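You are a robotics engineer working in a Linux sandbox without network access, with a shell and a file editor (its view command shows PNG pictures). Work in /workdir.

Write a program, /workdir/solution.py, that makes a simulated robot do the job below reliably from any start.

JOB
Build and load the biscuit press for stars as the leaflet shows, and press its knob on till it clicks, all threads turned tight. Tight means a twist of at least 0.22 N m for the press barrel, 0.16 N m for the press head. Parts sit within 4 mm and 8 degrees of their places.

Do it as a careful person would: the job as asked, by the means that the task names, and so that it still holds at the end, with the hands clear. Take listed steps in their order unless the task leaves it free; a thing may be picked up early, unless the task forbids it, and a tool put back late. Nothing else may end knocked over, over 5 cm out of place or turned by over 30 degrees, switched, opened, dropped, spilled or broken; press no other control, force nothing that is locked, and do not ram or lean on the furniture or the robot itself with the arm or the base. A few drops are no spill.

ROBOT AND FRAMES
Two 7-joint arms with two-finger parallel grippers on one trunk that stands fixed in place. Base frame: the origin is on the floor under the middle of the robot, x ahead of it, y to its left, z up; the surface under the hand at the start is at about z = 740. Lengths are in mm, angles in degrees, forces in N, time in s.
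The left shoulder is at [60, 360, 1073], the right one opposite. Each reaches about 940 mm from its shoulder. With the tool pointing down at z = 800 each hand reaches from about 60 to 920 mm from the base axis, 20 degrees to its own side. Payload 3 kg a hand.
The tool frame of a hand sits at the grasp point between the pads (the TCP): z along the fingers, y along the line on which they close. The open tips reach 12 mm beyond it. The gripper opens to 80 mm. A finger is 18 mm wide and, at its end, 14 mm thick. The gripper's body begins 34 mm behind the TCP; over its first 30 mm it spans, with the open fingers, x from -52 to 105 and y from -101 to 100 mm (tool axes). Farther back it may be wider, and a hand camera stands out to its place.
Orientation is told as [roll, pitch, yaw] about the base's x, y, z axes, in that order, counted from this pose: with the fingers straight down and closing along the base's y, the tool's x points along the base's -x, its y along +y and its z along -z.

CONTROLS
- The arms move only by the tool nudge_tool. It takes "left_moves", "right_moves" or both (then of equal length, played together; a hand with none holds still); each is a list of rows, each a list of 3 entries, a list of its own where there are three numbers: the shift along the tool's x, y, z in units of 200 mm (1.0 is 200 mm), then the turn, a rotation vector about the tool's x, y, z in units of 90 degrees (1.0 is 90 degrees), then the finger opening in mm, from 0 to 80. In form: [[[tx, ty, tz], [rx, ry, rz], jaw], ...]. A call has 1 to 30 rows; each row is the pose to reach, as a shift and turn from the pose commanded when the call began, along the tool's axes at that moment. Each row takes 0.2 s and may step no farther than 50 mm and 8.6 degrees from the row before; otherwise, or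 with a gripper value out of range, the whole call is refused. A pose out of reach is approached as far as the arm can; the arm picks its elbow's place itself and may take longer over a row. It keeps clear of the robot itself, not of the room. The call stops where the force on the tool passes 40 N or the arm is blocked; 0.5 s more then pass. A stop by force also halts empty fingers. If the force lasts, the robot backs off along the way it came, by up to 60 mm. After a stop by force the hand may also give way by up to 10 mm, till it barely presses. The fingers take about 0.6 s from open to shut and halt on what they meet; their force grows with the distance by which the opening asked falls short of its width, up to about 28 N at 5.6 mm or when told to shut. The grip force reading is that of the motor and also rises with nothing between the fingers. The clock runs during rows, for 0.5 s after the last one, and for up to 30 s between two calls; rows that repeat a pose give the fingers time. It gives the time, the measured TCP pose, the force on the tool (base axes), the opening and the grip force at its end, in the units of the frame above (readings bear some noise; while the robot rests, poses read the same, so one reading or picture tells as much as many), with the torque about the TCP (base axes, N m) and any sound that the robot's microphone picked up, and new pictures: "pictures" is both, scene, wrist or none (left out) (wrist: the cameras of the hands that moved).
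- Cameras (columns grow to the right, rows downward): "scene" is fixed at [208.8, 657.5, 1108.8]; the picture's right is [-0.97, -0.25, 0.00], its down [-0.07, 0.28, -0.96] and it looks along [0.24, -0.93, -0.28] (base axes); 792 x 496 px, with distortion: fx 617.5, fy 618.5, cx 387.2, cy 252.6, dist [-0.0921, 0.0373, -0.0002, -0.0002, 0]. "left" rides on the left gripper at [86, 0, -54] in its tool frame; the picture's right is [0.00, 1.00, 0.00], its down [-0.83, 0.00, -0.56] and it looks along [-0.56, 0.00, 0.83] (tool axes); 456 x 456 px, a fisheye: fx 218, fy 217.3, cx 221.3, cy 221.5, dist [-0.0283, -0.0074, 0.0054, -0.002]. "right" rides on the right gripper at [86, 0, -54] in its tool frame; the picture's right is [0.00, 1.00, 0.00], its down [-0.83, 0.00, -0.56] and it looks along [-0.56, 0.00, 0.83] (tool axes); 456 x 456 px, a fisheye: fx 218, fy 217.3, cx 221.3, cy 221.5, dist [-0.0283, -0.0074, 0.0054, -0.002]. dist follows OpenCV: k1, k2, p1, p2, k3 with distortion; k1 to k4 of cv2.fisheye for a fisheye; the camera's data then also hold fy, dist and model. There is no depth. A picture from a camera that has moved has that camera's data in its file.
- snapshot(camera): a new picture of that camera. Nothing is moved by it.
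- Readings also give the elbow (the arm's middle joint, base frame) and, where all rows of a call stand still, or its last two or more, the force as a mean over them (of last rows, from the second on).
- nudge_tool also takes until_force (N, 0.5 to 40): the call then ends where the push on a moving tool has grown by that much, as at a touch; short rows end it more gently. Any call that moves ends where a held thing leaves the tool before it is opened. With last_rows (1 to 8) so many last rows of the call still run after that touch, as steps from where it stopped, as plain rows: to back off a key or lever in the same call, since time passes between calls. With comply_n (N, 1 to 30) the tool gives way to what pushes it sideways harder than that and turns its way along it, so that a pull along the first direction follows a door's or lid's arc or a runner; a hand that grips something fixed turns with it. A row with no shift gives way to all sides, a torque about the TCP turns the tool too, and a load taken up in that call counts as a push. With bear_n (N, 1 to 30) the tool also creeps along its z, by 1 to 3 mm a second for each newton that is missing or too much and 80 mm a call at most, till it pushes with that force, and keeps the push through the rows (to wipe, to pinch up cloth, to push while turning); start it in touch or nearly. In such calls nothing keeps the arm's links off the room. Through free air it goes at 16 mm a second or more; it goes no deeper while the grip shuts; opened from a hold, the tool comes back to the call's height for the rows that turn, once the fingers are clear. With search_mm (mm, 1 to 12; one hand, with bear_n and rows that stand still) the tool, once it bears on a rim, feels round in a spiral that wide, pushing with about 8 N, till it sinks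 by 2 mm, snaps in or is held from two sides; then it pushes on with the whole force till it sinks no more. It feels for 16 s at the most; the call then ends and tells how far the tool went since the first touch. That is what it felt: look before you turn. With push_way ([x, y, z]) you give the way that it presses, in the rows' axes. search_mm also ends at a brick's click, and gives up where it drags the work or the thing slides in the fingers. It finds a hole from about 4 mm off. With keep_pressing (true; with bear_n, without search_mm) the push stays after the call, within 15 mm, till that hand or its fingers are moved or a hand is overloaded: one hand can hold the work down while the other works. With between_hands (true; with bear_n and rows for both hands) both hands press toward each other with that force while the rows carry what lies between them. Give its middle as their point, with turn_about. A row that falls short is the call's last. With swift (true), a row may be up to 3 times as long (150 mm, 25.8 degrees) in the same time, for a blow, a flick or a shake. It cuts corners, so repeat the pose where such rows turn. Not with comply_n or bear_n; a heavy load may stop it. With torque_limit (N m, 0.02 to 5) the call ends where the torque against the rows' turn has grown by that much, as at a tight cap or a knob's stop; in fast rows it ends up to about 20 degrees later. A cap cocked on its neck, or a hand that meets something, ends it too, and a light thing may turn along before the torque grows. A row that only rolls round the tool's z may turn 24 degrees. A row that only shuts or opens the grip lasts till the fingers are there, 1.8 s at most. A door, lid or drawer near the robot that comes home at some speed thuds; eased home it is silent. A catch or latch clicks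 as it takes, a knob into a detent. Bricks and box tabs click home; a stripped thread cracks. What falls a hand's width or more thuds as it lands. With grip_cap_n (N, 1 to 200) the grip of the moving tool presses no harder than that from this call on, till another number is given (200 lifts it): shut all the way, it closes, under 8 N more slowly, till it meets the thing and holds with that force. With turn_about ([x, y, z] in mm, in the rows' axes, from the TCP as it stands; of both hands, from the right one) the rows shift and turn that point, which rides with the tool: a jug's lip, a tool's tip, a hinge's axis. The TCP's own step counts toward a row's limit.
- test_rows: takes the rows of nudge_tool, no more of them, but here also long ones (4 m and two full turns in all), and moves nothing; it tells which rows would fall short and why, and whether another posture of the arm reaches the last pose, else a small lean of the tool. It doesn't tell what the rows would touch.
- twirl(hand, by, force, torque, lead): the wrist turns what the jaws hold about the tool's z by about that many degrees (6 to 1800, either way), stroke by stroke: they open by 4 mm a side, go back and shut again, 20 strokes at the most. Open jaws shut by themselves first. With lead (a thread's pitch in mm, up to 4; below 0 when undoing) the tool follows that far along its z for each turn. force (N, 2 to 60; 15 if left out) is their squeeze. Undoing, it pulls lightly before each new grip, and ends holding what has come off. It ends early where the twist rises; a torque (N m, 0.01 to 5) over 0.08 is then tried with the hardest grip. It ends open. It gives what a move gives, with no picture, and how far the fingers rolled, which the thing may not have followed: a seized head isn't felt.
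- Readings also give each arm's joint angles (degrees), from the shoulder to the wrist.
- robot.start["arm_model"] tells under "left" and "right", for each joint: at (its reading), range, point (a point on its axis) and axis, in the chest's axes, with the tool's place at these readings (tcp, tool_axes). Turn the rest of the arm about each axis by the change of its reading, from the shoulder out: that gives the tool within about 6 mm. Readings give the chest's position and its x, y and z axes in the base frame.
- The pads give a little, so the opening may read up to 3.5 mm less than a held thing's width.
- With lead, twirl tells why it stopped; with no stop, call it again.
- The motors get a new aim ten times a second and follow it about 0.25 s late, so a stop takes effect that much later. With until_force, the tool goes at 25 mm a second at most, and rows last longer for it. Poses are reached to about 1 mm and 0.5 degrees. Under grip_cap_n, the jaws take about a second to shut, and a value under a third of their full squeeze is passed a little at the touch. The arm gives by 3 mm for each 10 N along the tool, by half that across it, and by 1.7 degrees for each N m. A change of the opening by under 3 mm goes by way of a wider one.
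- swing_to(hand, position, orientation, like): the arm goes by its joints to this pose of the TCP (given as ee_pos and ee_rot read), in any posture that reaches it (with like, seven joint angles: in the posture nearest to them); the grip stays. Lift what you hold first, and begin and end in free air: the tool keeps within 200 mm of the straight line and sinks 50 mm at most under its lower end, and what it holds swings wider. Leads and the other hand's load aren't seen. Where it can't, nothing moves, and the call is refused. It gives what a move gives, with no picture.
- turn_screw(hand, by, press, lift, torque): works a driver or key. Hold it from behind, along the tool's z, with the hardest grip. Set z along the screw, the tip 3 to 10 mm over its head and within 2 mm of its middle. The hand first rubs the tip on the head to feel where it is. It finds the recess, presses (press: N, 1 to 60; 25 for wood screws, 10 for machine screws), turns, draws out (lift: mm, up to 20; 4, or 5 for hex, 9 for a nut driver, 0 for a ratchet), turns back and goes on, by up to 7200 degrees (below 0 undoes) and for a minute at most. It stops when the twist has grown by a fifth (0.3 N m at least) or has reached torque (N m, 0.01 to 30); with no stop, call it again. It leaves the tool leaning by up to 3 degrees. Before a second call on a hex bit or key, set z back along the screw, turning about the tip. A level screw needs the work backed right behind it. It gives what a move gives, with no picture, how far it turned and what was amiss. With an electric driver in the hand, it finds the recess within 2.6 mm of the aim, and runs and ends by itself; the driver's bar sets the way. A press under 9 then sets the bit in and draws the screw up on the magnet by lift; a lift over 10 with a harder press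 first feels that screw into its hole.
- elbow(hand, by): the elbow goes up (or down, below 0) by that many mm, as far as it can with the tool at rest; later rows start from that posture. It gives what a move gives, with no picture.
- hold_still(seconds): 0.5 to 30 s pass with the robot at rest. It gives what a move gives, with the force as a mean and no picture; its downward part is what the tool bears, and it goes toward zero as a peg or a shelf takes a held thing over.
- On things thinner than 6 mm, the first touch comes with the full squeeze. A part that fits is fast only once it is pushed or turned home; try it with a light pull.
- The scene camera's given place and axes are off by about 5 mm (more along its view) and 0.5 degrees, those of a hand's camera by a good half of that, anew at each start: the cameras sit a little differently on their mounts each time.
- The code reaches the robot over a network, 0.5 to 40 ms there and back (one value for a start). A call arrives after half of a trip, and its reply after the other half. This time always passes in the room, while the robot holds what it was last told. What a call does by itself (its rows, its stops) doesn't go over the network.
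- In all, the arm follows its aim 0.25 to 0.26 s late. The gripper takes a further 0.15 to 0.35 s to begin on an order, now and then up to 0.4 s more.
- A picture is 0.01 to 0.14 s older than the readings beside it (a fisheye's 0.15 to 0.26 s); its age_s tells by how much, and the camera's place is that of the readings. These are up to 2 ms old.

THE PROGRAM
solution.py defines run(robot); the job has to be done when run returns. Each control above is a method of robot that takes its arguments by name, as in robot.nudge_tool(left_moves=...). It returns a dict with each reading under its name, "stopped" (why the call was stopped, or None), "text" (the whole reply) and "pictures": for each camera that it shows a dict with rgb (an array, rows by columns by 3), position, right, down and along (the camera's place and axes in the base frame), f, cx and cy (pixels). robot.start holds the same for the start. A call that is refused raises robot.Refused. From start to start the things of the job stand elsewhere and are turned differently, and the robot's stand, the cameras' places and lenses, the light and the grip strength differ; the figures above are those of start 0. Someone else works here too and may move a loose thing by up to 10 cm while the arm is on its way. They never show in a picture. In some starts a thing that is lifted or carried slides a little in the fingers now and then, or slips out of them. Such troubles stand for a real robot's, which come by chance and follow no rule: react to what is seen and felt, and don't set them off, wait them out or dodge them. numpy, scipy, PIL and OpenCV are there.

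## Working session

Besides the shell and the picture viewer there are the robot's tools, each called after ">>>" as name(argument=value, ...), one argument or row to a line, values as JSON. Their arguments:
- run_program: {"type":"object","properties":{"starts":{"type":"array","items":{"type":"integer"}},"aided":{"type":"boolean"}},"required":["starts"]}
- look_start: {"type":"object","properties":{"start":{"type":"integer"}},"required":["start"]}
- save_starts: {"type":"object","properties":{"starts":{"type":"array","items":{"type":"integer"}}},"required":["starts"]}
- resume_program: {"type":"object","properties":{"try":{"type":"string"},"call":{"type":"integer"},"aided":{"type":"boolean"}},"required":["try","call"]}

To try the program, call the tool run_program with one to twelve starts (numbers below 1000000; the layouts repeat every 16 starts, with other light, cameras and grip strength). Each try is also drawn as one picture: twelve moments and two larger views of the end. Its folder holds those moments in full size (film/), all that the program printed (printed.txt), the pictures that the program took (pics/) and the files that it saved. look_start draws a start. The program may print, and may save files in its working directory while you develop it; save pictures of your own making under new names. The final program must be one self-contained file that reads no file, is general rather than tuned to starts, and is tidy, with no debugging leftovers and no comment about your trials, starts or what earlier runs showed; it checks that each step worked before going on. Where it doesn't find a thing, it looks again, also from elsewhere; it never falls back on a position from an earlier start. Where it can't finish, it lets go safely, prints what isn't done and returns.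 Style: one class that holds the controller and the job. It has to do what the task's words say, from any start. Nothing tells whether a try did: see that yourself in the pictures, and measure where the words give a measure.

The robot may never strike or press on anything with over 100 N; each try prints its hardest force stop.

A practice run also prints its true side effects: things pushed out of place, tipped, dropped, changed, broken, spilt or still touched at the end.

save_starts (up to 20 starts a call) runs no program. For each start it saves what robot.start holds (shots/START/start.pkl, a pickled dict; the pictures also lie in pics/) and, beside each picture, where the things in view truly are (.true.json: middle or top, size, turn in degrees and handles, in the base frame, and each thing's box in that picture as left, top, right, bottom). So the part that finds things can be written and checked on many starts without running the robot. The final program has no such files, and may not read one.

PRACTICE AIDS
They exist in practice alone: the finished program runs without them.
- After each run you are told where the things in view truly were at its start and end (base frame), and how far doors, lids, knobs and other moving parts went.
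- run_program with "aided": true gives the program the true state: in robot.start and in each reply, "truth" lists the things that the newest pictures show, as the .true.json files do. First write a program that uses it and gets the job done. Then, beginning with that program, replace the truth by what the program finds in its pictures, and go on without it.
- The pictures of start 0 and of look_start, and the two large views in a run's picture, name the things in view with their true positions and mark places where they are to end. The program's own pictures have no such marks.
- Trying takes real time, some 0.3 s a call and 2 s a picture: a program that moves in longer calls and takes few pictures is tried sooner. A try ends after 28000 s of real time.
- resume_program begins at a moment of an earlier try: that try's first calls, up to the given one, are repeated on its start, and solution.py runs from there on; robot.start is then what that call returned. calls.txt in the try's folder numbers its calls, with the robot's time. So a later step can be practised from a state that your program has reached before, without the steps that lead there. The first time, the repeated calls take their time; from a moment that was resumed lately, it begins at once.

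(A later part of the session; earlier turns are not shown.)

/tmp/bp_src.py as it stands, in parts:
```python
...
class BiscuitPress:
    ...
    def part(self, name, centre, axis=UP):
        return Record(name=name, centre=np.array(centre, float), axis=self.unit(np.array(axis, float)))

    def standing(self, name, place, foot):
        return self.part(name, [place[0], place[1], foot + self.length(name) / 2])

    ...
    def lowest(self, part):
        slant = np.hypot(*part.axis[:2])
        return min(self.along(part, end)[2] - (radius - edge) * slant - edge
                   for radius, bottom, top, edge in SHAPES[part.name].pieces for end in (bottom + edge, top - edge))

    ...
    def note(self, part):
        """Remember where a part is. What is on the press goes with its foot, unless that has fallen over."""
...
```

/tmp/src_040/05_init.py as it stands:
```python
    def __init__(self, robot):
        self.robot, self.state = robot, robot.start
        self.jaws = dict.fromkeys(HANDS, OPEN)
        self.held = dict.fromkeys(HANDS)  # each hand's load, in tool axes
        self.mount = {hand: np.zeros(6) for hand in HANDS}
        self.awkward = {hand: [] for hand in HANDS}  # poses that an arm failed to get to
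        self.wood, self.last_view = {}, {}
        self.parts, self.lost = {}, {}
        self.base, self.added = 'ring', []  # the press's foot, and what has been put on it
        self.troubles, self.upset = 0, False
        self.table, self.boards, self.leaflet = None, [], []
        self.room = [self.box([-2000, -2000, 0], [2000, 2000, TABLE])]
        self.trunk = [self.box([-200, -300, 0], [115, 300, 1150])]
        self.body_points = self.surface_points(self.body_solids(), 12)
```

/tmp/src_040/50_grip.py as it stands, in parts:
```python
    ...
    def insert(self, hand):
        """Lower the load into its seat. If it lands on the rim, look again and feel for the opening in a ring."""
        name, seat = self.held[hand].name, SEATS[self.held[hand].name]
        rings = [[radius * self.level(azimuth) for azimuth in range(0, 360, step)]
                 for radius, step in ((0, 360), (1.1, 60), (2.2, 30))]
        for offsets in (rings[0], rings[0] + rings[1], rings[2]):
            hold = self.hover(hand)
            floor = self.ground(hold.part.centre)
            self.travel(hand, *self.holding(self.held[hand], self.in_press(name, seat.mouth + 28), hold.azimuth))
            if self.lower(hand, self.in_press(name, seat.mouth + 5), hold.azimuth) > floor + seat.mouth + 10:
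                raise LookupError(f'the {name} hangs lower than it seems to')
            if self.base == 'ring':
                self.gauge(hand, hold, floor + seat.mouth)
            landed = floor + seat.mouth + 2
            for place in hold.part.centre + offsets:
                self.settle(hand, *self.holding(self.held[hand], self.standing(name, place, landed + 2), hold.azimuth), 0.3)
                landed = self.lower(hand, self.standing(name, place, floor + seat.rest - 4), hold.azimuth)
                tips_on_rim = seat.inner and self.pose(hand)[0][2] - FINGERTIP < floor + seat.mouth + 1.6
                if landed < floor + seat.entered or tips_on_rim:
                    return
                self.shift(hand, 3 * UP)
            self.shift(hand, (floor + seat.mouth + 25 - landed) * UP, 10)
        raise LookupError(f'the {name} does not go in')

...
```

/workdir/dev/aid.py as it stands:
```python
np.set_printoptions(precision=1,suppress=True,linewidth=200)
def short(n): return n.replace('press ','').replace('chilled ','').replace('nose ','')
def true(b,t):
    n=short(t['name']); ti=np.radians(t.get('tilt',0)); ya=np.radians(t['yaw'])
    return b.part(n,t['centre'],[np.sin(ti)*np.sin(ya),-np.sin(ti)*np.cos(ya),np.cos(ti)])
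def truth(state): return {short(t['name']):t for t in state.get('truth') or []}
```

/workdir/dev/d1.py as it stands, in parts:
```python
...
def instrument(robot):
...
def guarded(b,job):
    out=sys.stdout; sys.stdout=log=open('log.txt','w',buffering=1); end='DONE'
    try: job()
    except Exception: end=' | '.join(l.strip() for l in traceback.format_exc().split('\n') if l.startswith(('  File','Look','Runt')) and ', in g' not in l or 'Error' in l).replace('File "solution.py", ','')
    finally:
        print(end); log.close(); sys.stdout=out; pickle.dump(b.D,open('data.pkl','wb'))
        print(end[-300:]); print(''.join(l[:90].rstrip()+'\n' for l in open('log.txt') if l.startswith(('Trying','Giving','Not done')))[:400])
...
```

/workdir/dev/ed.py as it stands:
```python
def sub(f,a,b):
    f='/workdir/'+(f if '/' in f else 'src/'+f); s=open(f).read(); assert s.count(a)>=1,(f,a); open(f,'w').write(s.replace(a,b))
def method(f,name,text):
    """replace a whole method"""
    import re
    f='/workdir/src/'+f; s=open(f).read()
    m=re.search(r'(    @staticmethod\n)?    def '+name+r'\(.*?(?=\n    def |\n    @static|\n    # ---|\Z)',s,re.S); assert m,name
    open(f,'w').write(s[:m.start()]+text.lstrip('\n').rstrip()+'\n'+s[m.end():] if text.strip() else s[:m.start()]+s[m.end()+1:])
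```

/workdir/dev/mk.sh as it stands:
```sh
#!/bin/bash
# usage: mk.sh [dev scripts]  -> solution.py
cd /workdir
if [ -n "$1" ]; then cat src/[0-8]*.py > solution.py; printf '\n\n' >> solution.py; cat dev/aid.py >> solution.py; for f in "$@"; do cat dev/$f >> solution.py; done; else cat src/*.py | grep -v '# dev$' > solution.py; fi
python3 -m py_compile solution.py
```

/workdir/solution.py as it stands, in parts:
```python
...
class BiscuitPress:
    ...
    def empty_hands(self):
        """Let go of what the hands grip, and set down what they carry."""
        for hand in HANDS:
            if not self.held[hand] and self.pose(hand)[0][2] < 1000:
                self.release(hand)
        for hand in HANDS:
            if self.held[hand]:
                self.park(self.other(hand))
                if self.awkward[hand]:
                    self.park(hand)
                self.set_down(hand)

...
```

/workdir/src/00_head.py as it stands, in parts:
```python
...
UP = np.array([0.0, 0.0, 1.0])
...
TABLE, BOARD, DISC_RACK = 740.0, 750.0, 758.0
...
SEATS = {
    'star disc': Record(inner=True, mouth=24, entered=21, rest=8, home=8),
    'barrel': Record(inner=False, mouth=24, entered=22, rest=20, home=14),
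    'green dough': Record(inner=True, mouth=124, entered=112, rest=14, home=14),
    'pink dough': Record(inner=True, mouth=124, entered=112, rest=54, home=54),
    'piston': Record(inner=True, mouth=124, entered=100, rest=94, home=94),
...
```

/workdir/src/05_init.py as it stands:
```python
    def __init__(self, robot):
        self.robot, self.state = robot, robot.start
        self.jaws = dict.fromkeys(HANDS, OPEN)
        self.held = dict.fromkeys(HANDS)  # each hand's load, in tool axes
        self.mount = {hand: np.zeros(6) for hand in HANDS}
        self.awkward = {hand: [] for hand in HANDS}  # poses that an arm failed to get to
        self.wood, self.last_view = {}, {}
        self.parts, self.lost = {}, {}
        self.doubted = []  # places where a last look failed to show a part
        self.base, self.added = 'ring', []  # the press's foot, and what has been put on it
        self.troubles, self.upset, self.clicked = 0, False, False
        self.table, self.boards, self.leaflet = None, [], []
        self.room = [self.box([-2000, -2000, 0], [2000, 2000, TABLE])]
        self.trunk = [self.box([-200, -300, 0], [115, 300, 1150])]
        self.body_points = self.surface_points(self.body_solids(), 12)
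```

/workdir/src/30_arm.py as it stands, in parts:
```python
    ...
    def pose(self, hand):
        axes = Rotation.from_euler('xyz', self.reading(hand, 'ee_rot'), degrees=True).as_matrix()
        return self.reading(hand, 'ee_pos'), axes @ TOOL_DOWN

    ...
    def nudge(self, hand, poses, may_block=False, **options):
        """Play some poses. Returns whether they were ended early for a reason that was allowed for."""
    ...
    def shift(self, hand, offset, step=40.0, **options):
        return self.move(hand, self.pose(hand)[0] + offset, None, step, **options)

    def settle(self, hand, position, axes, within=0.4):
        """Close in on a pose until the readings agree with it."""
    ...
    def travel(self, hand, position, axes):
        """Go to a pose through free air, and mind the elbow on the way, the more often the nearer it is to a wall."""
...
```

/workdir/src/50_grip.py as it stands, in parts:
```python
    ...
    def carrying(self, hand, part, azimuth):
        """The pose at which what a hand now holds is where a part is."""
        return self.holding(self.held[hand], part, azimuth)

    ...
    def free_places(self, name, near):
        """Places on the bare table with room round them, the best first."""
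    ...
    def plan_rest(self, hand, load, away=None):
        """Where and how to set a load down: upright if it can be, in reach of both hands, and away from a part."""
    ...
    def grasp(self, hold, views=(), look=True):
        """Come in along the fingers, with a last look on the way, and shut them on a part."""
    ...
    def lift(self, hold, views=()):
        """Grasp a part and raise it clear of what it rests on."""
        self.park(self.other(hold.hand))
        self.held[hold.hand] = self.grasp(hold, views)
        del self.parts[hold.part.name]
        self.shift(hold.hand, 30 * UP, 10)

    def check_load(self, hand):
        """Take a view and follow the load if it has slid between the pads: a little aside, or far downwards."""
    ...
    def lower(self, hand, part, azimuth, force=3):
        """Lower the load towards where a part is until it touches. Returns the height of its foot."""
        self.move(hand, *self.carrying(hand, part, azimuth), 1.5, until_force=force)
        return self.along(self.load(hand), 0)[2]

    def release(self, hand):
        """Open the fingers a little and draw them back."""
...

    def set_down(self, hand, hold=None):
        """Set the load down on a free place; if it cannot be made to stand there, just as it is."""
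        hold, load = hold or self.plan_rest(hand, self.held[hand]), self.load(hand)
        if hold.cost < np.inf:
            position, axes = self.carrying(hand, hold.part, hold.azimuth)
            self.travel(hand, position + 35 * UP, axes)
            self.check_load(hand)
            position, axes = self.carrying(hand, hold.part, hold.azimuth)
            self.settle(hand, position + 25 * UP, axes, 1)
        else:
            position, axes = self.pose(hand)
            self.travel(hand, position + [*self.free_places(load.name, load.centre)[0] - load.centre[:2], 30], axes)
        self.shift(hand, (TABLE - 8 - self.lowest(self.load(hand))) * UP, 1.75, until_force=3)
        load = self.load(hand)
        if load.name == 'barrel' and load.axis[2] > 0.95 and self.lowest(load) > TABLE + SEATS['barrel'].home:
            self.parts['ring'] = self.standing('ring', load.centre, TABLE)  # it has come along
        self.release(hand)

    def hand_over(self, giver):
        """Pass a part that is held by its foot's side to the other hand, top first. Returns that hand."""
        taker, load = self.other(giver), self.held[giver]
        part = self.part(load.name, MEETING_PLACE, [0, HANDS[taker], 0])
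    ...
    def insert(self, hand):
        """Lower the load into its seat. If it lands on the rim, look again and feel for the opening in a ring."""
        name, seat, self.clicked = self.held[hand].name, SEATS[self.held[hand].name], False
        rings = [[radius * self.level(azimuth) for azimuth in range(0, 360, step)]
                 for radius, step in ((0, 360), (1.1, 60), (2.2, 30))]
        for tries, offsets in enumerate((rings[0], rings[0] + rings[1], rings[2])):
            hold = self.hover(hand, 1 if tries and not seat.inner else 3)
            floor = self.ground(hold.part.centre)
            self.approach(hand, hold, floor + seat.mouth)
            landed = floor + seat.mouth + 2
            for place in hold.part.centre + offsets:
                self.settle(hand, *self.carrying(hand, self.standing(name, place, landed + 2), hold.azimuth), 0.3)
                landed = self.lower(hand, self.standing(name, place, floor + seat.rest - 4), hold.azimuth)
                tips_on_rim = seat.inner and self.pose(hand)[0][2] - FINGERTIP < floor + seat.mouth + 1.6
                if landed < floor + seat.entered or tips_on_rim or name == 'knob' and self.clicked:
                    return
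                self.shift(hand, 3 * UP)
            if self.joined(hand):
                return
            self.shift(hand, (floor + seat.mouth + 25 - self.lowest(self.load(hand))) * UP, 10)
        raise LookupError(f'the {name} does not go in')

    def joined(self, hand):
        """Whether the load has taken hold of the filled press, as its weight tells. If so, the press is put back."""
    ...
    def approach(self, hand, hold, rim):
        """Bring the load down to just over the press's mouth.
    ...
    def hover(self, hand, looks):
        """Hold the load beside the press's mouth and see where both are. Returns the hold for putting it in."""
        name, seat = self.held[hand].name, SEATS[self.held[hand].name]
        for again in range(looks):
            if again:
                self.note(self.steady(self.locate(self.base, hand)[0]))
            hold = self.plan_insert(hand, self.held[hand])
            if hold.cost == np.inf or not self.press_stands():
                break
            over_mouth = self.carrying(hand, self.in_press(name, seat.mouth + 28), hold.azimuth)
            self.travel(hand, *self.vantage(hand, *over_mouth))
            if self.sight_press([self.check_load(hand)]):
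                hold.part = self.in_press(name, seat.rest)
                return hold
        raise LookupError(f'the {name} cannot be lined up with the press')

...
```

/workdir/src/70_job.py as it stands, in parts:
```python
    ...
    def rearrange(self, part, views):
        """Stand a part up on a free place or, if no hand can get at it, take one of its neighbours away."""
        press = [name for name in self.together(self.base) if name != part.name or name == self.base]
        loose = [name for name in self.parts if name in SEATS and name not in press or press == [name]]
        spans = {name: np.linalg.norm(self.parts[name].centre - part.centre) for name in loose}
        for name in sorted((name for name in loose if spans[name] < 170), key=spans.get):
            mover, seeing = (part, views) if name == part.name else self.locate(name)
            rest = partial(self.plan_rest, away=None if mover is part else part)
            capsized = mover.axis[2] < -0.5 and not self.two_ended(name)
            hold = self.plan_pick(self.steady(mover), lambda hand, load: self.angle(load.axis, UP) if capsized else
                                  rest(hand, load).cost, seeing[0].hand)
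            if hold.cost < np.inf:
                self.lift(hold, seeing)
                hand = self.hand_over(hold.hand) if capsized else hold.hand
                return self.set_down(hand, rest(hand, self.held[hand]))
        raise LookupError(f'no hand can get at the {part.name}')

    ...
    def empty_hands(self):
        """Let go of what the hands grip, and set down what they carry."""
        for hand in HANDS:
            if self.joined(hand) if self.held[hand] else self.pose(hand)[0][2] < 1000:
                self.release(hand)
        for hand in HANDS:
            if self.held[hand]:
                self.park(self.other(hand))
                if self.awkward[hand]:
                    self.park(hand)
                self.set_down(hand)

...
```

```bash
cd /workdir; for s in 304 307; do grep -A14 'MISJUDGE head' runs/048_start$s/log.txt | cut -c1-170; done; grep -c . runs/048_start304/log.txt; sed -n '/add KNOB/,$p' runs/048_start304/log.txt | grep -i "trying\|giving" | cut -c1-100
```

```text
   MISJUDGE head
       weight [ 0.6  0.1 -0.7]
       slid [-0.2 -0.   0.1] 0.61
 373   670   check_load load [ 0.6 -0.6 -0.7] t0/0
       sight body [-0.7  1.3  0. ] 0.49
 373   670   hover right c27 az220 slant45 w70 press [1.  0.4 0. ] t0/0
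 375   676   lower foot 196.6 aim err [ 0.8 -0.7] F[ 0.5 -0.2 -0.2] M[0. 1. 0.]
       gauge -5.6
 375   676   approach load err in tool [-0.6 -0.9  0.4]
 383   692   lower foot 117.8 aim err [-0.  -0.1] F[-0.5  0.5  0.4] M[ 1. -3.  2.]
       sight head [-0.7 -0.2 -0. ] 0.57
       on top [0.2 0.1] 5.4 1 0.58
 390   701   inspect head True press [1.3 0.2 0. ] t0/0 truth ([455.0, 0.0, 871.0], 0)
 390   701 screw_head 
 403   721   grasp left c21 az-75 slant88 w80 w48.6
   MISJUDGE head
       weight [ 0.2 -0.1 -0.5]
       slid [-0.4  0.3 -0.2] 0.66
 358   687   check_load load [ 0.1  2.2 -0.4] t0/0
       sight body [ 0.8 -0.7  0. ] 0.46
 358   687   hover right c30 az220 slant44 w70 press [-0.1  1.7  0. ] t0/0
 360   693   lower foot 195.9 aim err [-0.3 -0.6] F[ 1.  -0.4  0.5] M[-1.  3.  1.]
       gauge -4.9
 360   693   approach load err in tool [-1.4  1.6 -0.7]
 368   709   lower foot 117.7 aim err [ 0.7 -0. ] F[ 0.8  0.  -0.2] M[-4.  6.  0.]
       sight head [ 0.  -0.9 -0. ] 0.61
       on top [0.1 0.2] 5.6 1 0.63
 375   718   inspect head True press [-0.1  1.8  0. ] t0/0 truth ([459.0, -4.0, 871.0], 0)
 375   718 screw_head 
 389   740   grasp left c17 az-75 slant88 w80 w48.9
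238
Trying again: the knob cannot be lined up with the press
Trying again: the right arm was stopped in row 10 (right hand): the force on the tool passed its lim
Trying again: the right arm was stopped in row 10 (right hand): the force on the tool passed its lim
Trying again: the left arm was stopped in row 7 (left hand): the force on the tool passed its limit 
Trying again: the left arm was stopped in row 10 (left hand): the force on the tool passed its limit
Trying again: the left arm was stopped in row 12 (left hand): the force on the tool passed its limit
Trying again: the right arm was stopped in row 12 (right hand): the force on the tool passed its lim
Trying again: the right arm was stopped in row 10 (right hand): the force on the tool passed its lim
Trying again: the right arm was stopped in row 11 (right hand): the force on the tool passed its lim
Trying again: the right arm was stopped in row 11 (right hand): the force on the tool passed its lim
Trying again: the right arm was stopped in row 3 (right hand): the force on the tool passed its limi
Trying again: the right arm was stopped in row 11 (right hand): the force on the tool passed its lim
Trying again: the right arm was stopped in row 11 (right hand): the force on the tool passed its lim
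Trying again: the right arm was stopped in row 11 (right hand): the force on the tool passed its lim
```

```bash
cd /workdir/dev; cat > e.py <<'E'
from ed import *
method('50_grip.py','joined','')
sub('50_grip.py',"""            if self.joined(hand):
                return
            self.shift(hand, (floor + seat.mouth + 25 - self.lowest(self.load(hand))) * UP, 10)
""","""            self.shift(hand, (floor + seat.mouth + 25 - landed) * UP, 10)
""")
sub('70_job.py',"if self.joined(hand) if self.held[hand] else self.pose(hand)[0][2] < 1000:","if not self.held[hand] and self.pose(hand)[0][2] < 1000:")
method('50_grip.py','set_down','''    def set_down(self, hand, hold=None):
        """Set the load down on a free place; if it cannot be made to stand there, just as it is.

        A part that has been tried on the press may have taken hold of it, so it feels its way down from higher up.
        """
        hold, load = hold or self.plan_rest(hand, self.held[hand]), self.load(hand)
        below = SEATS[load.name].rest if self.tried_on else 0
        if hold.cost < np.inf:
            position, axes = self.carrying(hand, hold.part, hold.azimuth)
            self.travel(hand, position + (below + 40) * UP, axes)
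            self.check_load(hand)
            position, axes = self.carrying(hand, hold.part, hold.azimuth)
            self.settle(hand, position + (below + 30) * UP, axes, 1)
        else:
            position, axes = self.pose(hand)
            self.travel(hand, position + [*self.free_places(load.name, load.centre)[0] - load.centre[:2], 30], axes)
        self.shift(hand, (TABLE - 8 - self.lowest(self.load(hand))) * UP, 1.75, until_force=3)
        if below and self.lowest(self.load(hand)) > TABLE + max(below - 8, 12):
            self.note(self.standing(self.base, self.load(hand).centre, TABLE))
        self.release(hand)
''')
sub('50_grip.py',"""            self.approach(hand, hold, floor + seat.mouth)
""","""            self.tried_on = not seat.inner
            self.approach(hand, hold, floor + seat.mouth)
""")
sub('50_grip.py',"max(below - 8, 12)","below - 8")
sub('50_grip.py',"""        self.held[hold.hand] = self.grasp(hold, views)
""","""        self.held[hold.hand] = self.grasp(hold, views)
        self.tried_on = self.clicked = False
""")
sub('50_grip.py',"name, seat, self.clicked = self.held[hand].name, SEATS[self.held[hand].name], False","name, seat = self.held[hand].name, SEATS[self.held[hand].name]")
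sub('50_grip.py',"below = SEATS[load.name].rest if self.tried_on else 0","below = SEATS[load.name].rest if self.tried_on and load.name in SEATS else 0")
sub('05_init.py',"self.troubles, self.upset, self.clicked = 0, False, False","self.troubles, self.upset = 0, False\n        self.tried_on = self.clicked = False  # what has happened to the part that was picked up last")
E
python3 e.py; cat > d6.py <<'E'
CAP=1150
def run(robot):
    """practice only: misjudge a landing on purpose, so that the press comes along"""
    b=instrument(robot); lower=b.lower; todo={'barrel','knob'}; nudge=b.nudge
    def wrong(hand,part,*a,**k):
        h=lower(hand,part,*a,**k); n=part.name
        if n in todo and h<740+SEATS[n].entered:
            todo.discard(n); b.clicked=False; print('   MISJUDGE',n); return h+9
        return h
    def careful(*a,**k):
        try: return nudge(*a,**k)
        except LookupError as e:
            if 'limit' in str(e): raise SystemError(str(e))
            raise
    b.lower=wrong; b.nudge=careful
    guarded(b,b.work)
E
./mk.sh d1.py d6.py; grep -n "self.clicked\|tried_on" ../src/*.py; for s in 300 301 302 305 308; do tail -1 ../runs/042_start$s/calls.txt; done
```

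```text
../src/05_init.py:12:        self.tried_on = self.clicked = False  # what has happened to the part that was picked up last
../src/30_arm.py:149:            self.clicked |= any(sound in str(self.state.get('heard')) for sound in ('snap', 'click'))
../src/50_grip.py:155:        self.tried_on = self.clicked = False
../src/50_grip.py:197:        below = SEATS[load.name].rest if self.tried_on and load.name in SEATS else 0
../src/50_grip.py:237:            self.tried_on = not seat.inner
../src/50_grip.py:244:                if landed < floor + seat.entered or tips_on_rim or name == 'knob' and self.clicked:
../src/70_job.py:126:            if self.clicked:
533 975.7 s nudge_tool
493 913.1 s nudge_tool
556 1006.6 s nudge_tool
527 955.5 s nudge_tool
562 1013.1 s nudge_tool
```

>>> run_program(
  starts=[304],
  aided=true,
)

```text
start 304: the program ran to its end; ended at 901 s after 511 calls; force stops 0; side effects: none; picture: runs/049_start304/film.png
truly, at the start (base frame, mm): nose ring middle [560.0, -15.0, 752.0], turned -135.0 degrees; star disc middle [389.0, 113.0, 761.0], turned 89.0 degrees; chilled green dough middle [353.0, -66.0, 760.0], turned -157.0 degrees; chilled pink dough middle [566.0, -98.0, 760.0], turned 84.0 degrees; press piston middle [427.0, -403.0, 798.0], turned -54.0 degrees; press barrel middle [628.0, -392.0, 795.0], turned -143.0 degrees; press head middle [441.0, -196.0, 753.0], turned -172.0 degrees; press knob middle [601.0, -174.0, 755.0], turned -96.0 degrees; cross disc middle [479.0, 112.0, 761.0], turned 89.0 degrees; parts board middle [480.0, -335.0, 745.0], turned -90.0 degrees; disc board middle [480.0, 154.0, 749.0], turned -91.0 degrees; bar disc middle [569.0, 111.0, 761.0], turned 89.0 degrees
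truly, at the end (base frame, mm): nose ring middle [576.0, -18.0, 752.0], turned -69.0 degrees; star disc middle [577.0, -18.0, 751.0], turned 172.0 degrees; chilled green dough middle [576.0, -19.0, 774.0], turned 174.0 degrees; chilled pink dough middle [576.0, -19.0, 814.0], turned 24.0 degrees; press piston middle [577.0, -18.0, 882.0], turned -13.0 degrees; press barrel middle [576.0, -18.0, 809.0], turned -54.0 degrees; press head middle [576.0, -18.0, 865.0], turned 94.0 degrees; press knob middle [577.0, -18.0, 934.0], turned -106.0 degrees; parts board middle [480.0, -335.0, 745.0], turned -90.0 degrees; press leaflet middle [775.0, -92.0, 873.0], turned -91.0 degrees
DONE
Trying again: the barrel cannot be lined up with the press
Trying again: the knob cannot be lined up with the press
```

```bash
cd /workdir; sed -n '/MISJUDGE knob/,$p' runs/049_start304/log.txt | cut -c1-150; dev/mk.sh; awk 'length>120' solution.py; grep -n "# dev\|print(" solution.py; python3 -m pyflakes solution.py 2>&1 | head; cp solution.py dev/final_050.py; diff dev/final_042.py solution.py | grep -c '^[<>]'
```

```text
   MISJUDGE knob
       slid [-0.2 -0.3 -0.2] 0.18
 499   881   check_load load [1.1 0.6 0.2] t0/0
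       sight head [-0.5  1.   0. ] 0.08
       sight body [ 0.1 -0.2  0. ] 0.07
Trying again: the knob cannot be lined up with the press
 499   881 set_down 
       slid [-0.3 -0.4 -0.3] 0.35
 501   884   check_load load [1.3 0.6 0.1] t1/0
 506   894 add KNOB
       sight head [-1.1  0.6 -0. ] 0.54
       on top [ 0.3 -0.5] -0.2 1 0.53
 510   898   inspect knob True press [1.6 0.  0. ] t0/0 truth ([577.0, -18.0, 934.0], 0)
DONE
1593:                print(f'Trying again: {trouble}')
1595:                print(f'Giving up: {trouble}')
1610:            print('Not done:', ', '.join(words for words, _ in steps))
python3.13: No module named pyflakes
74
```

>>> run_program(
  starts=[412,413,414,415,416,417,418,419,420,421,423,425],
)

```text
start 412: the program ran to its end; ended at 999 s after 536 calls; force stops 0; side effects: none; picture: runs/050_start412/film.png
truly, at the start (base frame, mm): nose ring middle [620.0, -4.0, 752.0], turned 46.0 degrees; star disc middle [440.0, 263.0, 761.0], turned 90.0 degrees; chilled green dough middle [637.0, 448.0, 760.0], turned -177.0 degrees; chilled pink dough middle [669.0, 162.0, 760.0], turned -136.0 degrees; press piston middle [429.0, -175.0, 798.0], turned 105.0 degrees; press barrel middle [491.0, -98.0, 805.0], turned -179.0 degrees; press head middle [462.0, 23.0, 753.0], turned -55.0 degrees; press knob middle [545.0, 169.0, 755.0], turned 78.0 degrees; cross disc middle [530.0, 263.0, 761.0], turned 90.0 degrees; disc board middle [530.0, 305.0, 749.0], turned -90.0 degrees; bar disc middle [620.0, 263.0, 761.0], turned 90.0 degrees; parts board middle [509.0, -183.0, 745.0], turned -91.0 degrees; press leaflet middle [819.0, 55.0, 873.0], turned -89.0 degrees
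truly, at the end (base frame, mm): nose ring middle [619.0, -3.0, 752.0], turned 121.0 degrees; chilled green dough middle [619.0, -2.0, 774.0], turned -13.0 degrees; chilled pink dough middle [620.0, -2.0, 814.0], turned -135.0 degrees; press piston middle [619.0, -3.0, 882.0], turned 105.0 degrees; press barrel middle [619.0, -3.0, 809.0], turned 86.0 degrees; press head middle [619.0, -3.0, 865.0], turned -36.0 degrees; press knob middle [619.0, -3.0, 934.0], turned 29.0 degrees; parts board middle [509.0, -183.0, 745.0], turned -91.0 degrees; disc board middle [530.0, 305.0, 749.0], turned -90.0 degrees; cross disc middle [530.0, 263.0, 761.0], turned 90.0 degrees

start 413: the program ran to its end; ended at 908 s after 484 calls; force stops 0; side effects: none; picture: runs/050_start413/film.png
truly, at the start (base frame, mm): nose ring middle [552.0, -5.0, 752.0], turned -52.0 degrees; star disc middle [400.0, 158.0, 761.0], turned 94.0 degrees; chilled green dough middle [360.0, 239.0, 770.0], turned 112.0 degrees; chilled pink dough middle [608.0, 235.0, 770.0], turned 165.0 degrees; press piston middle [495.0, -180.0, 798.0], turned -59.0 degrees; press barrel middle [391.0, -225.0, 805.0], turned 62.0 degrees; press head middle [460.0, -342.0, 763.0], turned -81.0 degrees; press knob middle [312.0, -243.0, 755.0], turned -27.0 degrees; cross disc middle [489.0, 163.0, 761.0], turned 94.0 degrees; bar disc middle [579.0, 169.0, 761.0], turned 94.0 degrees; disc board middle [487.0, 205.0, 749.0], turned -86.0 degrees; parts board middle [480.0, -285.0, 745.0], turned -90.0 degrees; press leaflet middle [773.0, -17.0, 873.0], turned -86.0 degrees
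truly, at the end (base frame, mm): nose ring middle [550.0, -7.0, 752.0], turned 19.0 degrees; chilled green dough middle [550.0, -7.0, 774.0], turned 92.0 degrees; chilled pink dough middle [550.0, -6.0, 814.0], turned 95.0 degrees; press piston middle [550.0, -6.0, 882.0], turned -38.0 degrees; press barrel middle [550.0, -7.0, 809.0], turned 146.0 degrees; press head middle [550.0, -7.0, 865.0], turned -89.0 degrees; press knob middle [550.0, -7.0, 934.0], turned -7.0 degrees; parts board middle [480.0, -285.0, 745.0], turned -90.0 degrees

start 414: the program ran to its end; ended at 1048 s after 567 calls; force stops 0; side effects: none; picture: runs/050_start414/film.png
truly, at the start (base frame, mm): nose ring middle [349.0, -73.0, 752.0], turned 111.0 degrees; star disc middle [440.0, 163.0, 761.0], turned 90.0 degrees; chilled green dough middle [485.0, 55.0, 760.0], turned -115.0 degrees; chilled pink dough middle [406.0, 71.0, 760.0], turned -77.0 degrees; press piston middle [485.0, -58.0, 788.0], turned -66.0 degrees; press barrel middle [641.0, -49.0, 795.0], turned 32.0 degrees; press head middle [332.0, -293.0, 753.0], turned -70.0 degrees; press knob middle [698.0, -291.0, 755.0], turned -127.0 degrees; cross disc middle [530.0, 163.0, 761.0], turned 90.0 degrees; disc board middle [530.0, 205.0, 749.0], turned -90.0 degrees; bar disc middle [620.0, 163.0, 761.0], turned 90.0 degrees; parts board middle [492.0, -275.0, 745.0], turned -97.0 degrees; press leaflet middle [817.0, -6.0, 873.0], turned -91.0 degrees
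truly, at the end (base frame, mm): nose ring middle [350.0, -74.0, 752.0], turned 172.0 degrees; chilled green dough middle [349.0, -74.0, 774.0], turned -105.0 degrees; chilled pink dough middle [351.0, -74.0, 814.0], turned -47.0 degrees; press piston middle [350.0, -74.0, 882.0], turned -66.0 degrees; press barrel middle [350.0, -74.0, 809.0], turned 96.0 degrees; press head middle [350.0, -74.0, 865.0], turned -30.0 degrees; press knob middle [350.0, -74.0, 934.0], turned -97.0 degrees; parts board middle [492.0, -275.0, 745.0], turned -97.0 degrees
Trying again: the star disc is no longer where it was

start 415: the program ran to its end; ended at 927 s after 518 calls; force stops 0; side effects: none; picture: runs/050_start415/film.png
truly, at the start (base frame, mm): nose ring middle [425.0, -95.0, 752.0], turned 83.0 degrees; star disc middle [440.0, 113.0, 761.0], turned 90.0 degrees; chilled green dough middle [674.0, 15.0, 760.0], turned -115.0 degrees; chilled pink dough middle [361.0, 131.0, 760.0], turned -34.0 degrees; press piston middle [354.0, -226.0, 788.0], turned 131.0 degrees; press barrel middle [589.0, -477.0, 795.0], turned 60.0 degrees; press head middle [550.0, -360.0, 763.0], turned 97.0 degrees; press knob middle [642.0, -100.0, 755.0], turned 142.0 degrees; bar disc middle [620.0, 113.0, 761.0], turned 90.0 degrees; parts board middle [527.0, -336.0, 745.0], turned -93.0 degrees; press leaflet middle [819.0, -45.0, 873.0], turned -90.0 degrees; cross disc middle [530.0, 113.0, 761.0], turned 90.0 degrees; disc board middle [530.0, 155.0, 749.0], turned -90.0 degrees
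truly, at the end (base frame, mm): nose ring middle [424.0, -94.0, 752.0], turned 153.0 degrees; star disc middle [424.0, -94.0, 751.0], turned 141.0 degrees; chilled green dough middle [423.0, -95.0, 774.0], turned -99.0 degrees; chilled pink dough middle [425.0, -93.0, 814.0], turned -83.0 degrees; press piston middle [424.0, -94.0, 882.0], turned 149.0 degrees; press barrel middle [424.0, -94.0, 809.0], turned 176.0 degrees; press head middle [424.0, -94.0, 865.0], turned 126.0 degrees; press knob middle [424.0, -94.0, 934.0], turned 162.0 degrees; parts board middle [527.0, -336.0, 745.0], turned -93.0 degrees
Trying again: the green dough slipped out of the fingers

start 416: the program ran to its end; ended at 888 s after 499 calls; force stops 0; side effects: none; picture: runs/050_start416/film.png
truly, at the start (base frame, mm): nose ring middle [560.0, -15.0, 752.0], turned -135.0 degrees; star disc middle [389.0, 113.0, 761.0], turned 89.0 degrees; chilled green dough middle [353.0, -66.0, 760.0], turned -157.0 degrees; chilled pink dough middle [566.0, -98.0, 760.0], turned 84.0 degrees; press piston middle [427.0, -403.0, 798.0], turned -54.0 degrees; press barrel middle [628.0, -392.0, 795.0], turned -143.0 degrees; press head middle [441.0, -196.0, 753.0], turned -172.0 degrees; press knob middle [601.0, -174.0, 755.0], turned -96.0 degrees; cross disc middle [479.0, 112.0, 761.0], turned 89.0 degrees; parts board middle [480.0, -335.0, 745.0], turned -90.0 degrees; bar disc middle [569.0, 111.0, 761.0], turned 89.0 degrees; disc board middle [480.0, 154.0, 749.0], turned -91.0 degrees; press leaflet middle [775.0, -92.0, 873.0], turned -91.0 degrees
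truly, at the end (base frame, mm): nose ring middle [558.0, -15.0, 752.0], turned -65.0 degrees; star disc middle [558.0, -16.0, 751.0], turned 79.0 degrees; chilled green dough middle [559.0, -16.0, 774.0], turned -167.0 degrees; chilled pink dough middle [559.0, -16.0, 814.0], turned 54.0 degrees; press piston middle [557.0, -15.0, 882.0], turned -14.0 degrees; press barrel middle [558.0, -15.0, 809.0], turned -50.0 degrees; press head middle [558.0, -15.0, 865.0], turned 177.0 degrees; press knob middle [557.0, -15.0, 934.0], turned -106.0 degrees; parts board middle [480.0, -335.0, 745.0], turned -90.0 degrees; folded blue t-shirt middle [642.0, 671.0, 771.0], turned -89.0 degrees; folded navy t-shirt middle [645.0, 675.0, 750.0], turned -91.0 degrees; press leaflet middle [775.0, -92.0, 873.0], turned -91.0 degrees

start 417: the program ran to its end; ended at 920 s after 515 calls; force stops 0; side effects: none; picture: runs/050_start417/film.png
truly, at the start (base frame, mm): nose ring middle [551.0, 17.0, 752.0], turned 78.0 degrees; star disc middle [446.0, 246.0, 761.0], turned 103.0 degrees; chilled green dough middle [476.0, 133.0, 760.0], turned 160.0 degrees; chilled pink dough middle [430.0, 427.0, 760.0], turned 9.0 degrees; press piston middle [353.0, 19.0, 788.0], turned 32.0 degrees; press barrel middle [606.0, -142.0, 805.0], turned -17.0 degrees; press head middle [488.0, -317.0, 759.0], turned -143.0 degrees; press knob middle [657.0, -46.0, 755.0], turned 45.0 degrees; cross disc middle [534.0, 265.0, 761.0], turned 103.0 degrees; bar disc middle [622.0, 285.0, 761.0], turned 103.0 degrees; disc board middle [525.0, 306.0, 749.0], turned -77.0 degrees; press leaflet middle [829.0, 64.0, 873.0], turned -81.0 degrees; parts board middle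 [530.0, -185.0, 745.0], turned -90.0 degrees
truly, at the end (base frame, mm): nose ring middle [553.0, 17.0, 752.0], turned 148.0 degrees; chilled green dough middle [552.0, 17.0, 774.0], turned 119.0 degrees; chilled pink dough middle [551.0, 17.0, 814.0], turned 113.0 degrees; press piston middle [552.0, 17.0, 882.0], turned 22.0 degrees; press barrel middle [553.0, 17.0, 809.0], turned 68.0 degrees; press head middle [553.0, 17.0, 865.0], turned -137.0 degrees; press knob middle [552.0, 17.0, 934.0], turned -15.0 degrees; parts board middle [530.0, -185.0, 745.0], turned -90.0 degrees; disc board middle [525.0, 306.0, 749.0], turned -77.0 degrees; cross disc middle [534.0, 265.0, 761.0], turned 103.0 degrees; bar disc middle [622.0, 285.0, 761.0], turned 103.0 degrees

start 418: the program ran to its end; ended at 1024 s after 555 calls; force stops 0; side effects: none; picture: runs/050_start418/film.png
truly, at the start (base frame, mm): nose ring middle [717.0, -196.0, 752.0], turned -93.0 degrees; star disc middle [584.0, 57.0, 761.0], turned 90.0 degrees; chilled green dough middle [623.0, 240.0, 760.0], turned -178.0 degrees; chilled pink dough middle [792.0, -84.0, 760.0], turned 124.0 degrees; press piston middle [625.0, -272.0, 798.0], turned 116.0 degrees; press barrel middle [884.0, -426.0, 765.0], turned 84.0 degrees; press head middle [537.0, -143.0, 753.0], turned -41.0 degrees; press knob middle [633.0, -146.0, 755.0], turned 15.0 degrees; cross disc middle [674.0, 56.0, 761.0], turned 90.0 degrees; disc board middle [675.0, 98.0, 749.0], turned -90.0 degrees; bar disc middle [764.0, 55.0, 761.0], turned 90.0 degrees; parts board middle [688.0, -363.0, 745.0], turned -94.0 degrees
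truly, at the end (base frame, mm): nose ring middle [721.0, -188.0, 752.0], turned 4.0 degrees; chilled green dough middle [722.0, -187.0, 774.0], turned 131.0 degrees; chilled pink dough middle [722.0, -189.0, 814.0], turned 78.0 degrees; press piston middle [721.0, -189.0, 882.0], turned 109.0 degrees; press barrel middle [721.0, -188.0, 809.0], turned 105.0 degrees; press head middle [721.0, -188.0, 865.0], turned 134.0 degrees; press knob middle [721.0, -189.0, 934.0], turned 15.0 degrees; parts board middle [688.0, -363.0, 745.0], turned -94.0 degrees

start 419: the program ran to its end; ended at 909 s after 504 calls; force stops 0; side effects: none; picture: runs/050_start419/film.png
truly, at the start (base frame, mm): nose ring middle [578.0, -29.0, 752.0], turned -163.0 degrees; star disc middle [390.0, 208.0, 761.0], turned 89.0 degrees; chilled green dough middle [536.0, 94.0, 760.0], turned 37.0 degrees; chilled pink dough middle [564.0, 390.0, 760.0], turned 99.0 degrees; press piston middle [417.0, -108.0, 788.0], turned 29.0 degrees; press barrel middle [598.0, -275.0, 805.0], turned 11.0 degrees; press head middle [449.0, -222.0, 763.0], turned 142.0 degrees; press knob middle [587.0, -76.0, 761.0], turned -166.0 degrees; bar disc middle [570.0, 204.0, 761.0], turned 89.0 degrees; press leaflet middle [767.0, 113.0, 873.0], turned -83.0 degrees; cross disc middle [480.0, 206.0, 761.0], turned 89.0 degrees; parts board middle [488.0, -237.0, 745.0], turned -87.0 degrees; disc board middle [481.0, 248.0, 749.0], turned -91.0 degrees
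truly, at the end (base frame, mm): nose ring middle [503.0, -21.0, 752.0], turned -79.0 degrees; chilled green dough middle [501.0, -20.0, 774.0], turned 66.0 degrees; chilled pink dough middle [503.0, -19.0, 814.0], turned -11.0 degrees; press piston middle [503.0, -20.0, 882.0], turned 28.0 degrees; press barrel middle [503.0, -21.0, 809.0], turned 108.0 degrees; press head middle [503.0, -21.0, 865.0], turned 148.0 degrees; press knob middle [503.0, -20.0, 934.0], turned -151.0 degrees; parts board middle [488.0, -237.0, 745.0], turned -87.0 degrees; disc board middle [481.0, 248.0, 749.0], turned -91.0 degrees; cross disc middle [480.0, 206.0, 761.0], turned 89.0 degrees

start 420: the program ran to its end; ended at 986 s after 539 calls; force stops 0; side effects: none; picture: runs/050_start420/film.png
truly, at the start (base frame, mm): nose ring middle [700.0, 30.0, 752.0], turned -46.0 degrees; star disc middle [490.0, 163.0, 761.0], turned 90.0 degrees; chilled green dough middle [466.0, 72.0, 760.0], turned 13.0 degrees; chilled pink dough middle [499.0, 284.0, 770.0], turned -116.0 degrees; press piston middle [572.0, -113.0, 788.0], turned 48.0 degrees; press barrel middle [436.0, -87.0, 765.0], turned 12.0 degrees; press head middle [542.0, -386.0, 763.0], turned 55.0 degrees; press knob middle [678.0, -129.0, 755.0], turned 37.0 degrees; cross disc middle [580.0, 163.0, 761.0], turned 90.0 degrees; disc board middle [580.0, 205.0, 749.0], turned -90.0 degrees; bar disc middle [670.0, 163.0, 761.0], turned 90.0 degrees; parts board middle [564.0, -280.0, 745.0], turned -90.0 degrees; press leaflet middle [860.0, -43.0, 873.0], turned -90.0 degrees
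truly, at the end (base frame, mm): nose ring middle [698.0, 34.0, 752.0], turned 37.0 degrees; star disc middle [699.0, 34.0, 751.0], turned 154.0 degrees; chilled green dough middle [697.0, 33.0, 774.0], turned -48.0 degrees; chilled pink dough middle [698.0, 35.0, 814.0], turned 174.0 degrees; press piston middle [697.0, 34.0, 882.0], turned 47.0 degrees; press barrel middle [698.0, 34.0, 809.0], turned 91.0 degrees; press head middle [698.0, 34.0, 865.0], turned -174.0 degrees; press knob middle [697.0, 34.0, 934.0], turned 18.0 degrees; parts board middle [564.0, -280.0, 745.0], turned -90.0 degrees

start 421: the program ran to its end; ended at 963 s after 573 calls; force stops 0; side effects: none; picture: runs/050_start421/film.png
truly, at the start (base frame, mm): nose ring middle [628.0, 6.0, 752.0], turned 22.0 degrees; star disc middle [490.0, 263.0, 761.0], turned 90.0 degrees; chilled green dough middle [697.0, 127.0, 760.0], turned -55.0 degrees; chilled pink dough middle [493.0, 423.0, 760.0], turned -14.0 degrees; press piston middle [720.0, -63.0, 788.0], turned -122.0 degrees; press barrel middle [581.0, -123.0, 805.0], turned -85.0 degrees; press head middle [625.0, -304.0, 761.0], turned 173.0 degrees; press knob middle [515.0, 31.0, 755.0], turned -174.0 degrees; bar disc middle [670.0, 263.0, 761.0], turned 90.0 degrees; cross disc middle [580.0, 263.0, 761.0], turned 90.0 degrees; disc board middle [580.0, 305.0, 749.0], turned -90.0 degrees; parts board middle [580.0, -185.0, 745.0], turned -90.0 degrees; press leaflet middle [871.0, 82.0, 873.0], turned -91.0 degrees
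truly, at the end (base frame, mm): nose ring middle [626.0, 5.0, 752.0], turned 96.0 degrees; chilled green dough middle [625.0, 5.0, 774.0], turned -97.0 degrees; chilled pink dough middle [625.0, 4.0, 814.0], turned -118.0 degrees; press piston middle [626.0, 5.0, 882.0], turned -103.0 degrees; press barrel middle [626.0, 5.0, 809.0], turned -6.0 degrees; press head middle [626.0, 5.0, 865.0], turned 149.0 degrees; press knob middle [626.0, 5.0, 934.0], turned -164.0 degrees; parts board middle [580.0, -185.0, 745.0], turned -90.0 degrees; disc board middle [580.0, 305.0, 749.0], turned -90.0 degrees; cross disc middle [580.0, 263.0, 761.0], turned 90.0 degrees

start 423: the program ran to its end; ended at 950 s after 541 calls; force stops 0; side effects: none; picture: runs/050_start423/film.png
truly, at the start (base frame, mm): nose ring middle [590.0, -121.0, 752.0], turned -134.0 degrees; star disc middle [453.0, 60.0, 761.0], turned 90.0 degrees; chilled green dough middle [588.0, -15.0, 760.0], turned -137.0 degrees; chilled pink dough middle [396.0, -89.0, 760.0], turned 141.0 degrees; press piston middle [467.0, -479.0, 798.0], turned -116.0 degrees; press barrel middle [415.0, -230.0, 795.0], turned 51.0 degrees; press head middle [523.0, -316.0, 763.0], turned -65.0 degrees; press knob middle [615.0, -516.0, 756.0], turned -21.0 degrees; cross disc middle [543.0, 60.0, 761.0], turned 90.0 degrees; bar disc middle [633.0, 60.0, 761.0], turned 90.0 degrees; parts board middle [526.0, -378.0, 745.0], turned -96.0 degrees; disc board middle [543.0, 102.0, 749.0], turned -90.0 degrees; press leaflet middle [830.0, -183.0, 873.0], turned -99.0 degrees
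truly, at the end (base frame, mm): nose ring middle [503.0, -62.0, 752.0], turned -164.0 degrees; chilled green dough middle [502.0, -62.0, 774.0], turned -178.0 degrees; chilled pink dough middle [502.0, -61.0, 814.0], turned 121.0 degrees; press piston middle [503.0, -62.0, 882.0], turned -67.0 degrees; press barrel middle [503.0, -62.0, 809.0], turned 15.0 degrees; press head middle [503.0, -62.0, 865.0], turned -60.0 degrees; press knob middle [503.0, -62.0, 934.0], turned -95.0 degrees; parts board middle [526.0, -378.0, 745.0], turned -96.0 degrees; press leaflet middle [830.0, -183.0, 873.0], turned -99.0 degrees; folded navy t-shirt middle [695.0, 625.0, 750.0], turned -91.0 degrees
Trying again: the fingers met something on the way to the body

start 425: the program ran to its end; ended at 1004 s after 525 calls; force stops 0; side effects: none; picture: runs/050_start425/film.png
truly, at the start (base frame, mm): nose ring middle [416.0, 9.0, 752.0], turned -3.0 degrees; star disc middle [440.0, 213.0, 761.0], turned 90.0 degrees; chilled green dough middle [355.0, 239.0, 760.0], turned 174.0 degrees; chilled pink dough middle [670.0, 94.0, 760.0], turned 7.0 degrees; press piston middle [578.0, 110.0, 788.0], turned -70.0 degrees; press barrel middle [544.0, -55.0, 765.0], turned 180.0 degrees; press head middle [597.0, -48.0, 753.0], turned 170.0 degrees; press knob middle [459.0, 113.0, 755.0], turned -1.0 degrees; cross disc middle [530.0, 213.0, 761.0], turned 90.0 degrees; disc board middle [530.0, 255.0, 749.0], turned -90.0 degrees; bar disc middle [620.0, 213.0, 761.0], turned 90.0 degrees; parts board middle [524.0, -236.0, 745.0], turned -88.0 degrees; press leaflet middle [830.0, -44.0, 873.0], turned -91.0 degrees
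truly, at the end (base frame, mm): nose ring middle [412.0, 11.0, 752.0], turned 54.0 degrees; chilled green dough middle [412.0, 12.0, 774.0], turned 144.0 degrees; chilled pink dough middle [411.0, 12.0, 814.0], turned 6.0 degrees; press piston middle [412.0, 12.0, 882.0], turned -81.0 degrees; press barrel middle [412.0, 11.0, 809.0], turned 130.0 degrees; press head middle [412.0, 11.0, 865.0], turned 115.0 degrees; press knob middle [412.0, 12.0, 934.0], turned -20.0 degrees; parts board middle [524.0, -236.0, 745.0], turned -88.0 degrees; disc board middle [530.0, 255.0, 749.0], turned -90.0 degrees; cross disc middle [530.0, 213.0, 761.0], turned 90.0 degrees
Trying again: the knob is no longer where it was
```

```bash
cd /workdir; cmp solution.py dev/final_050.py && echo same; cat runs/050_start*/printed.txt; ls runs/050_start412 runs/050_start412/film; python3 - <<'E'
from PIL import Image
print(Image.open('/workdir/runs/050_start412/film.png').size)
E
```

```text
same
Trying again: the star disc is no longer where it was
Trying again: the green dough slipped out of the fingers
Trying again: the fingers met something on the way to the body
Trying again: the knob is no longer where it was
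runs/050_start412:
calls.txt
film
film.png
pics
printed.txt
solution.py

runs/050_start412/film:
00_0s.png
01_49s.png
02_75s.png
03_122s.png
04_173s.png
05_223s.png
06_313s.png
07_386s.png
08_535s.png
09_747s.png
10_830s.png
11_999s.png
(1280, 1000)
```

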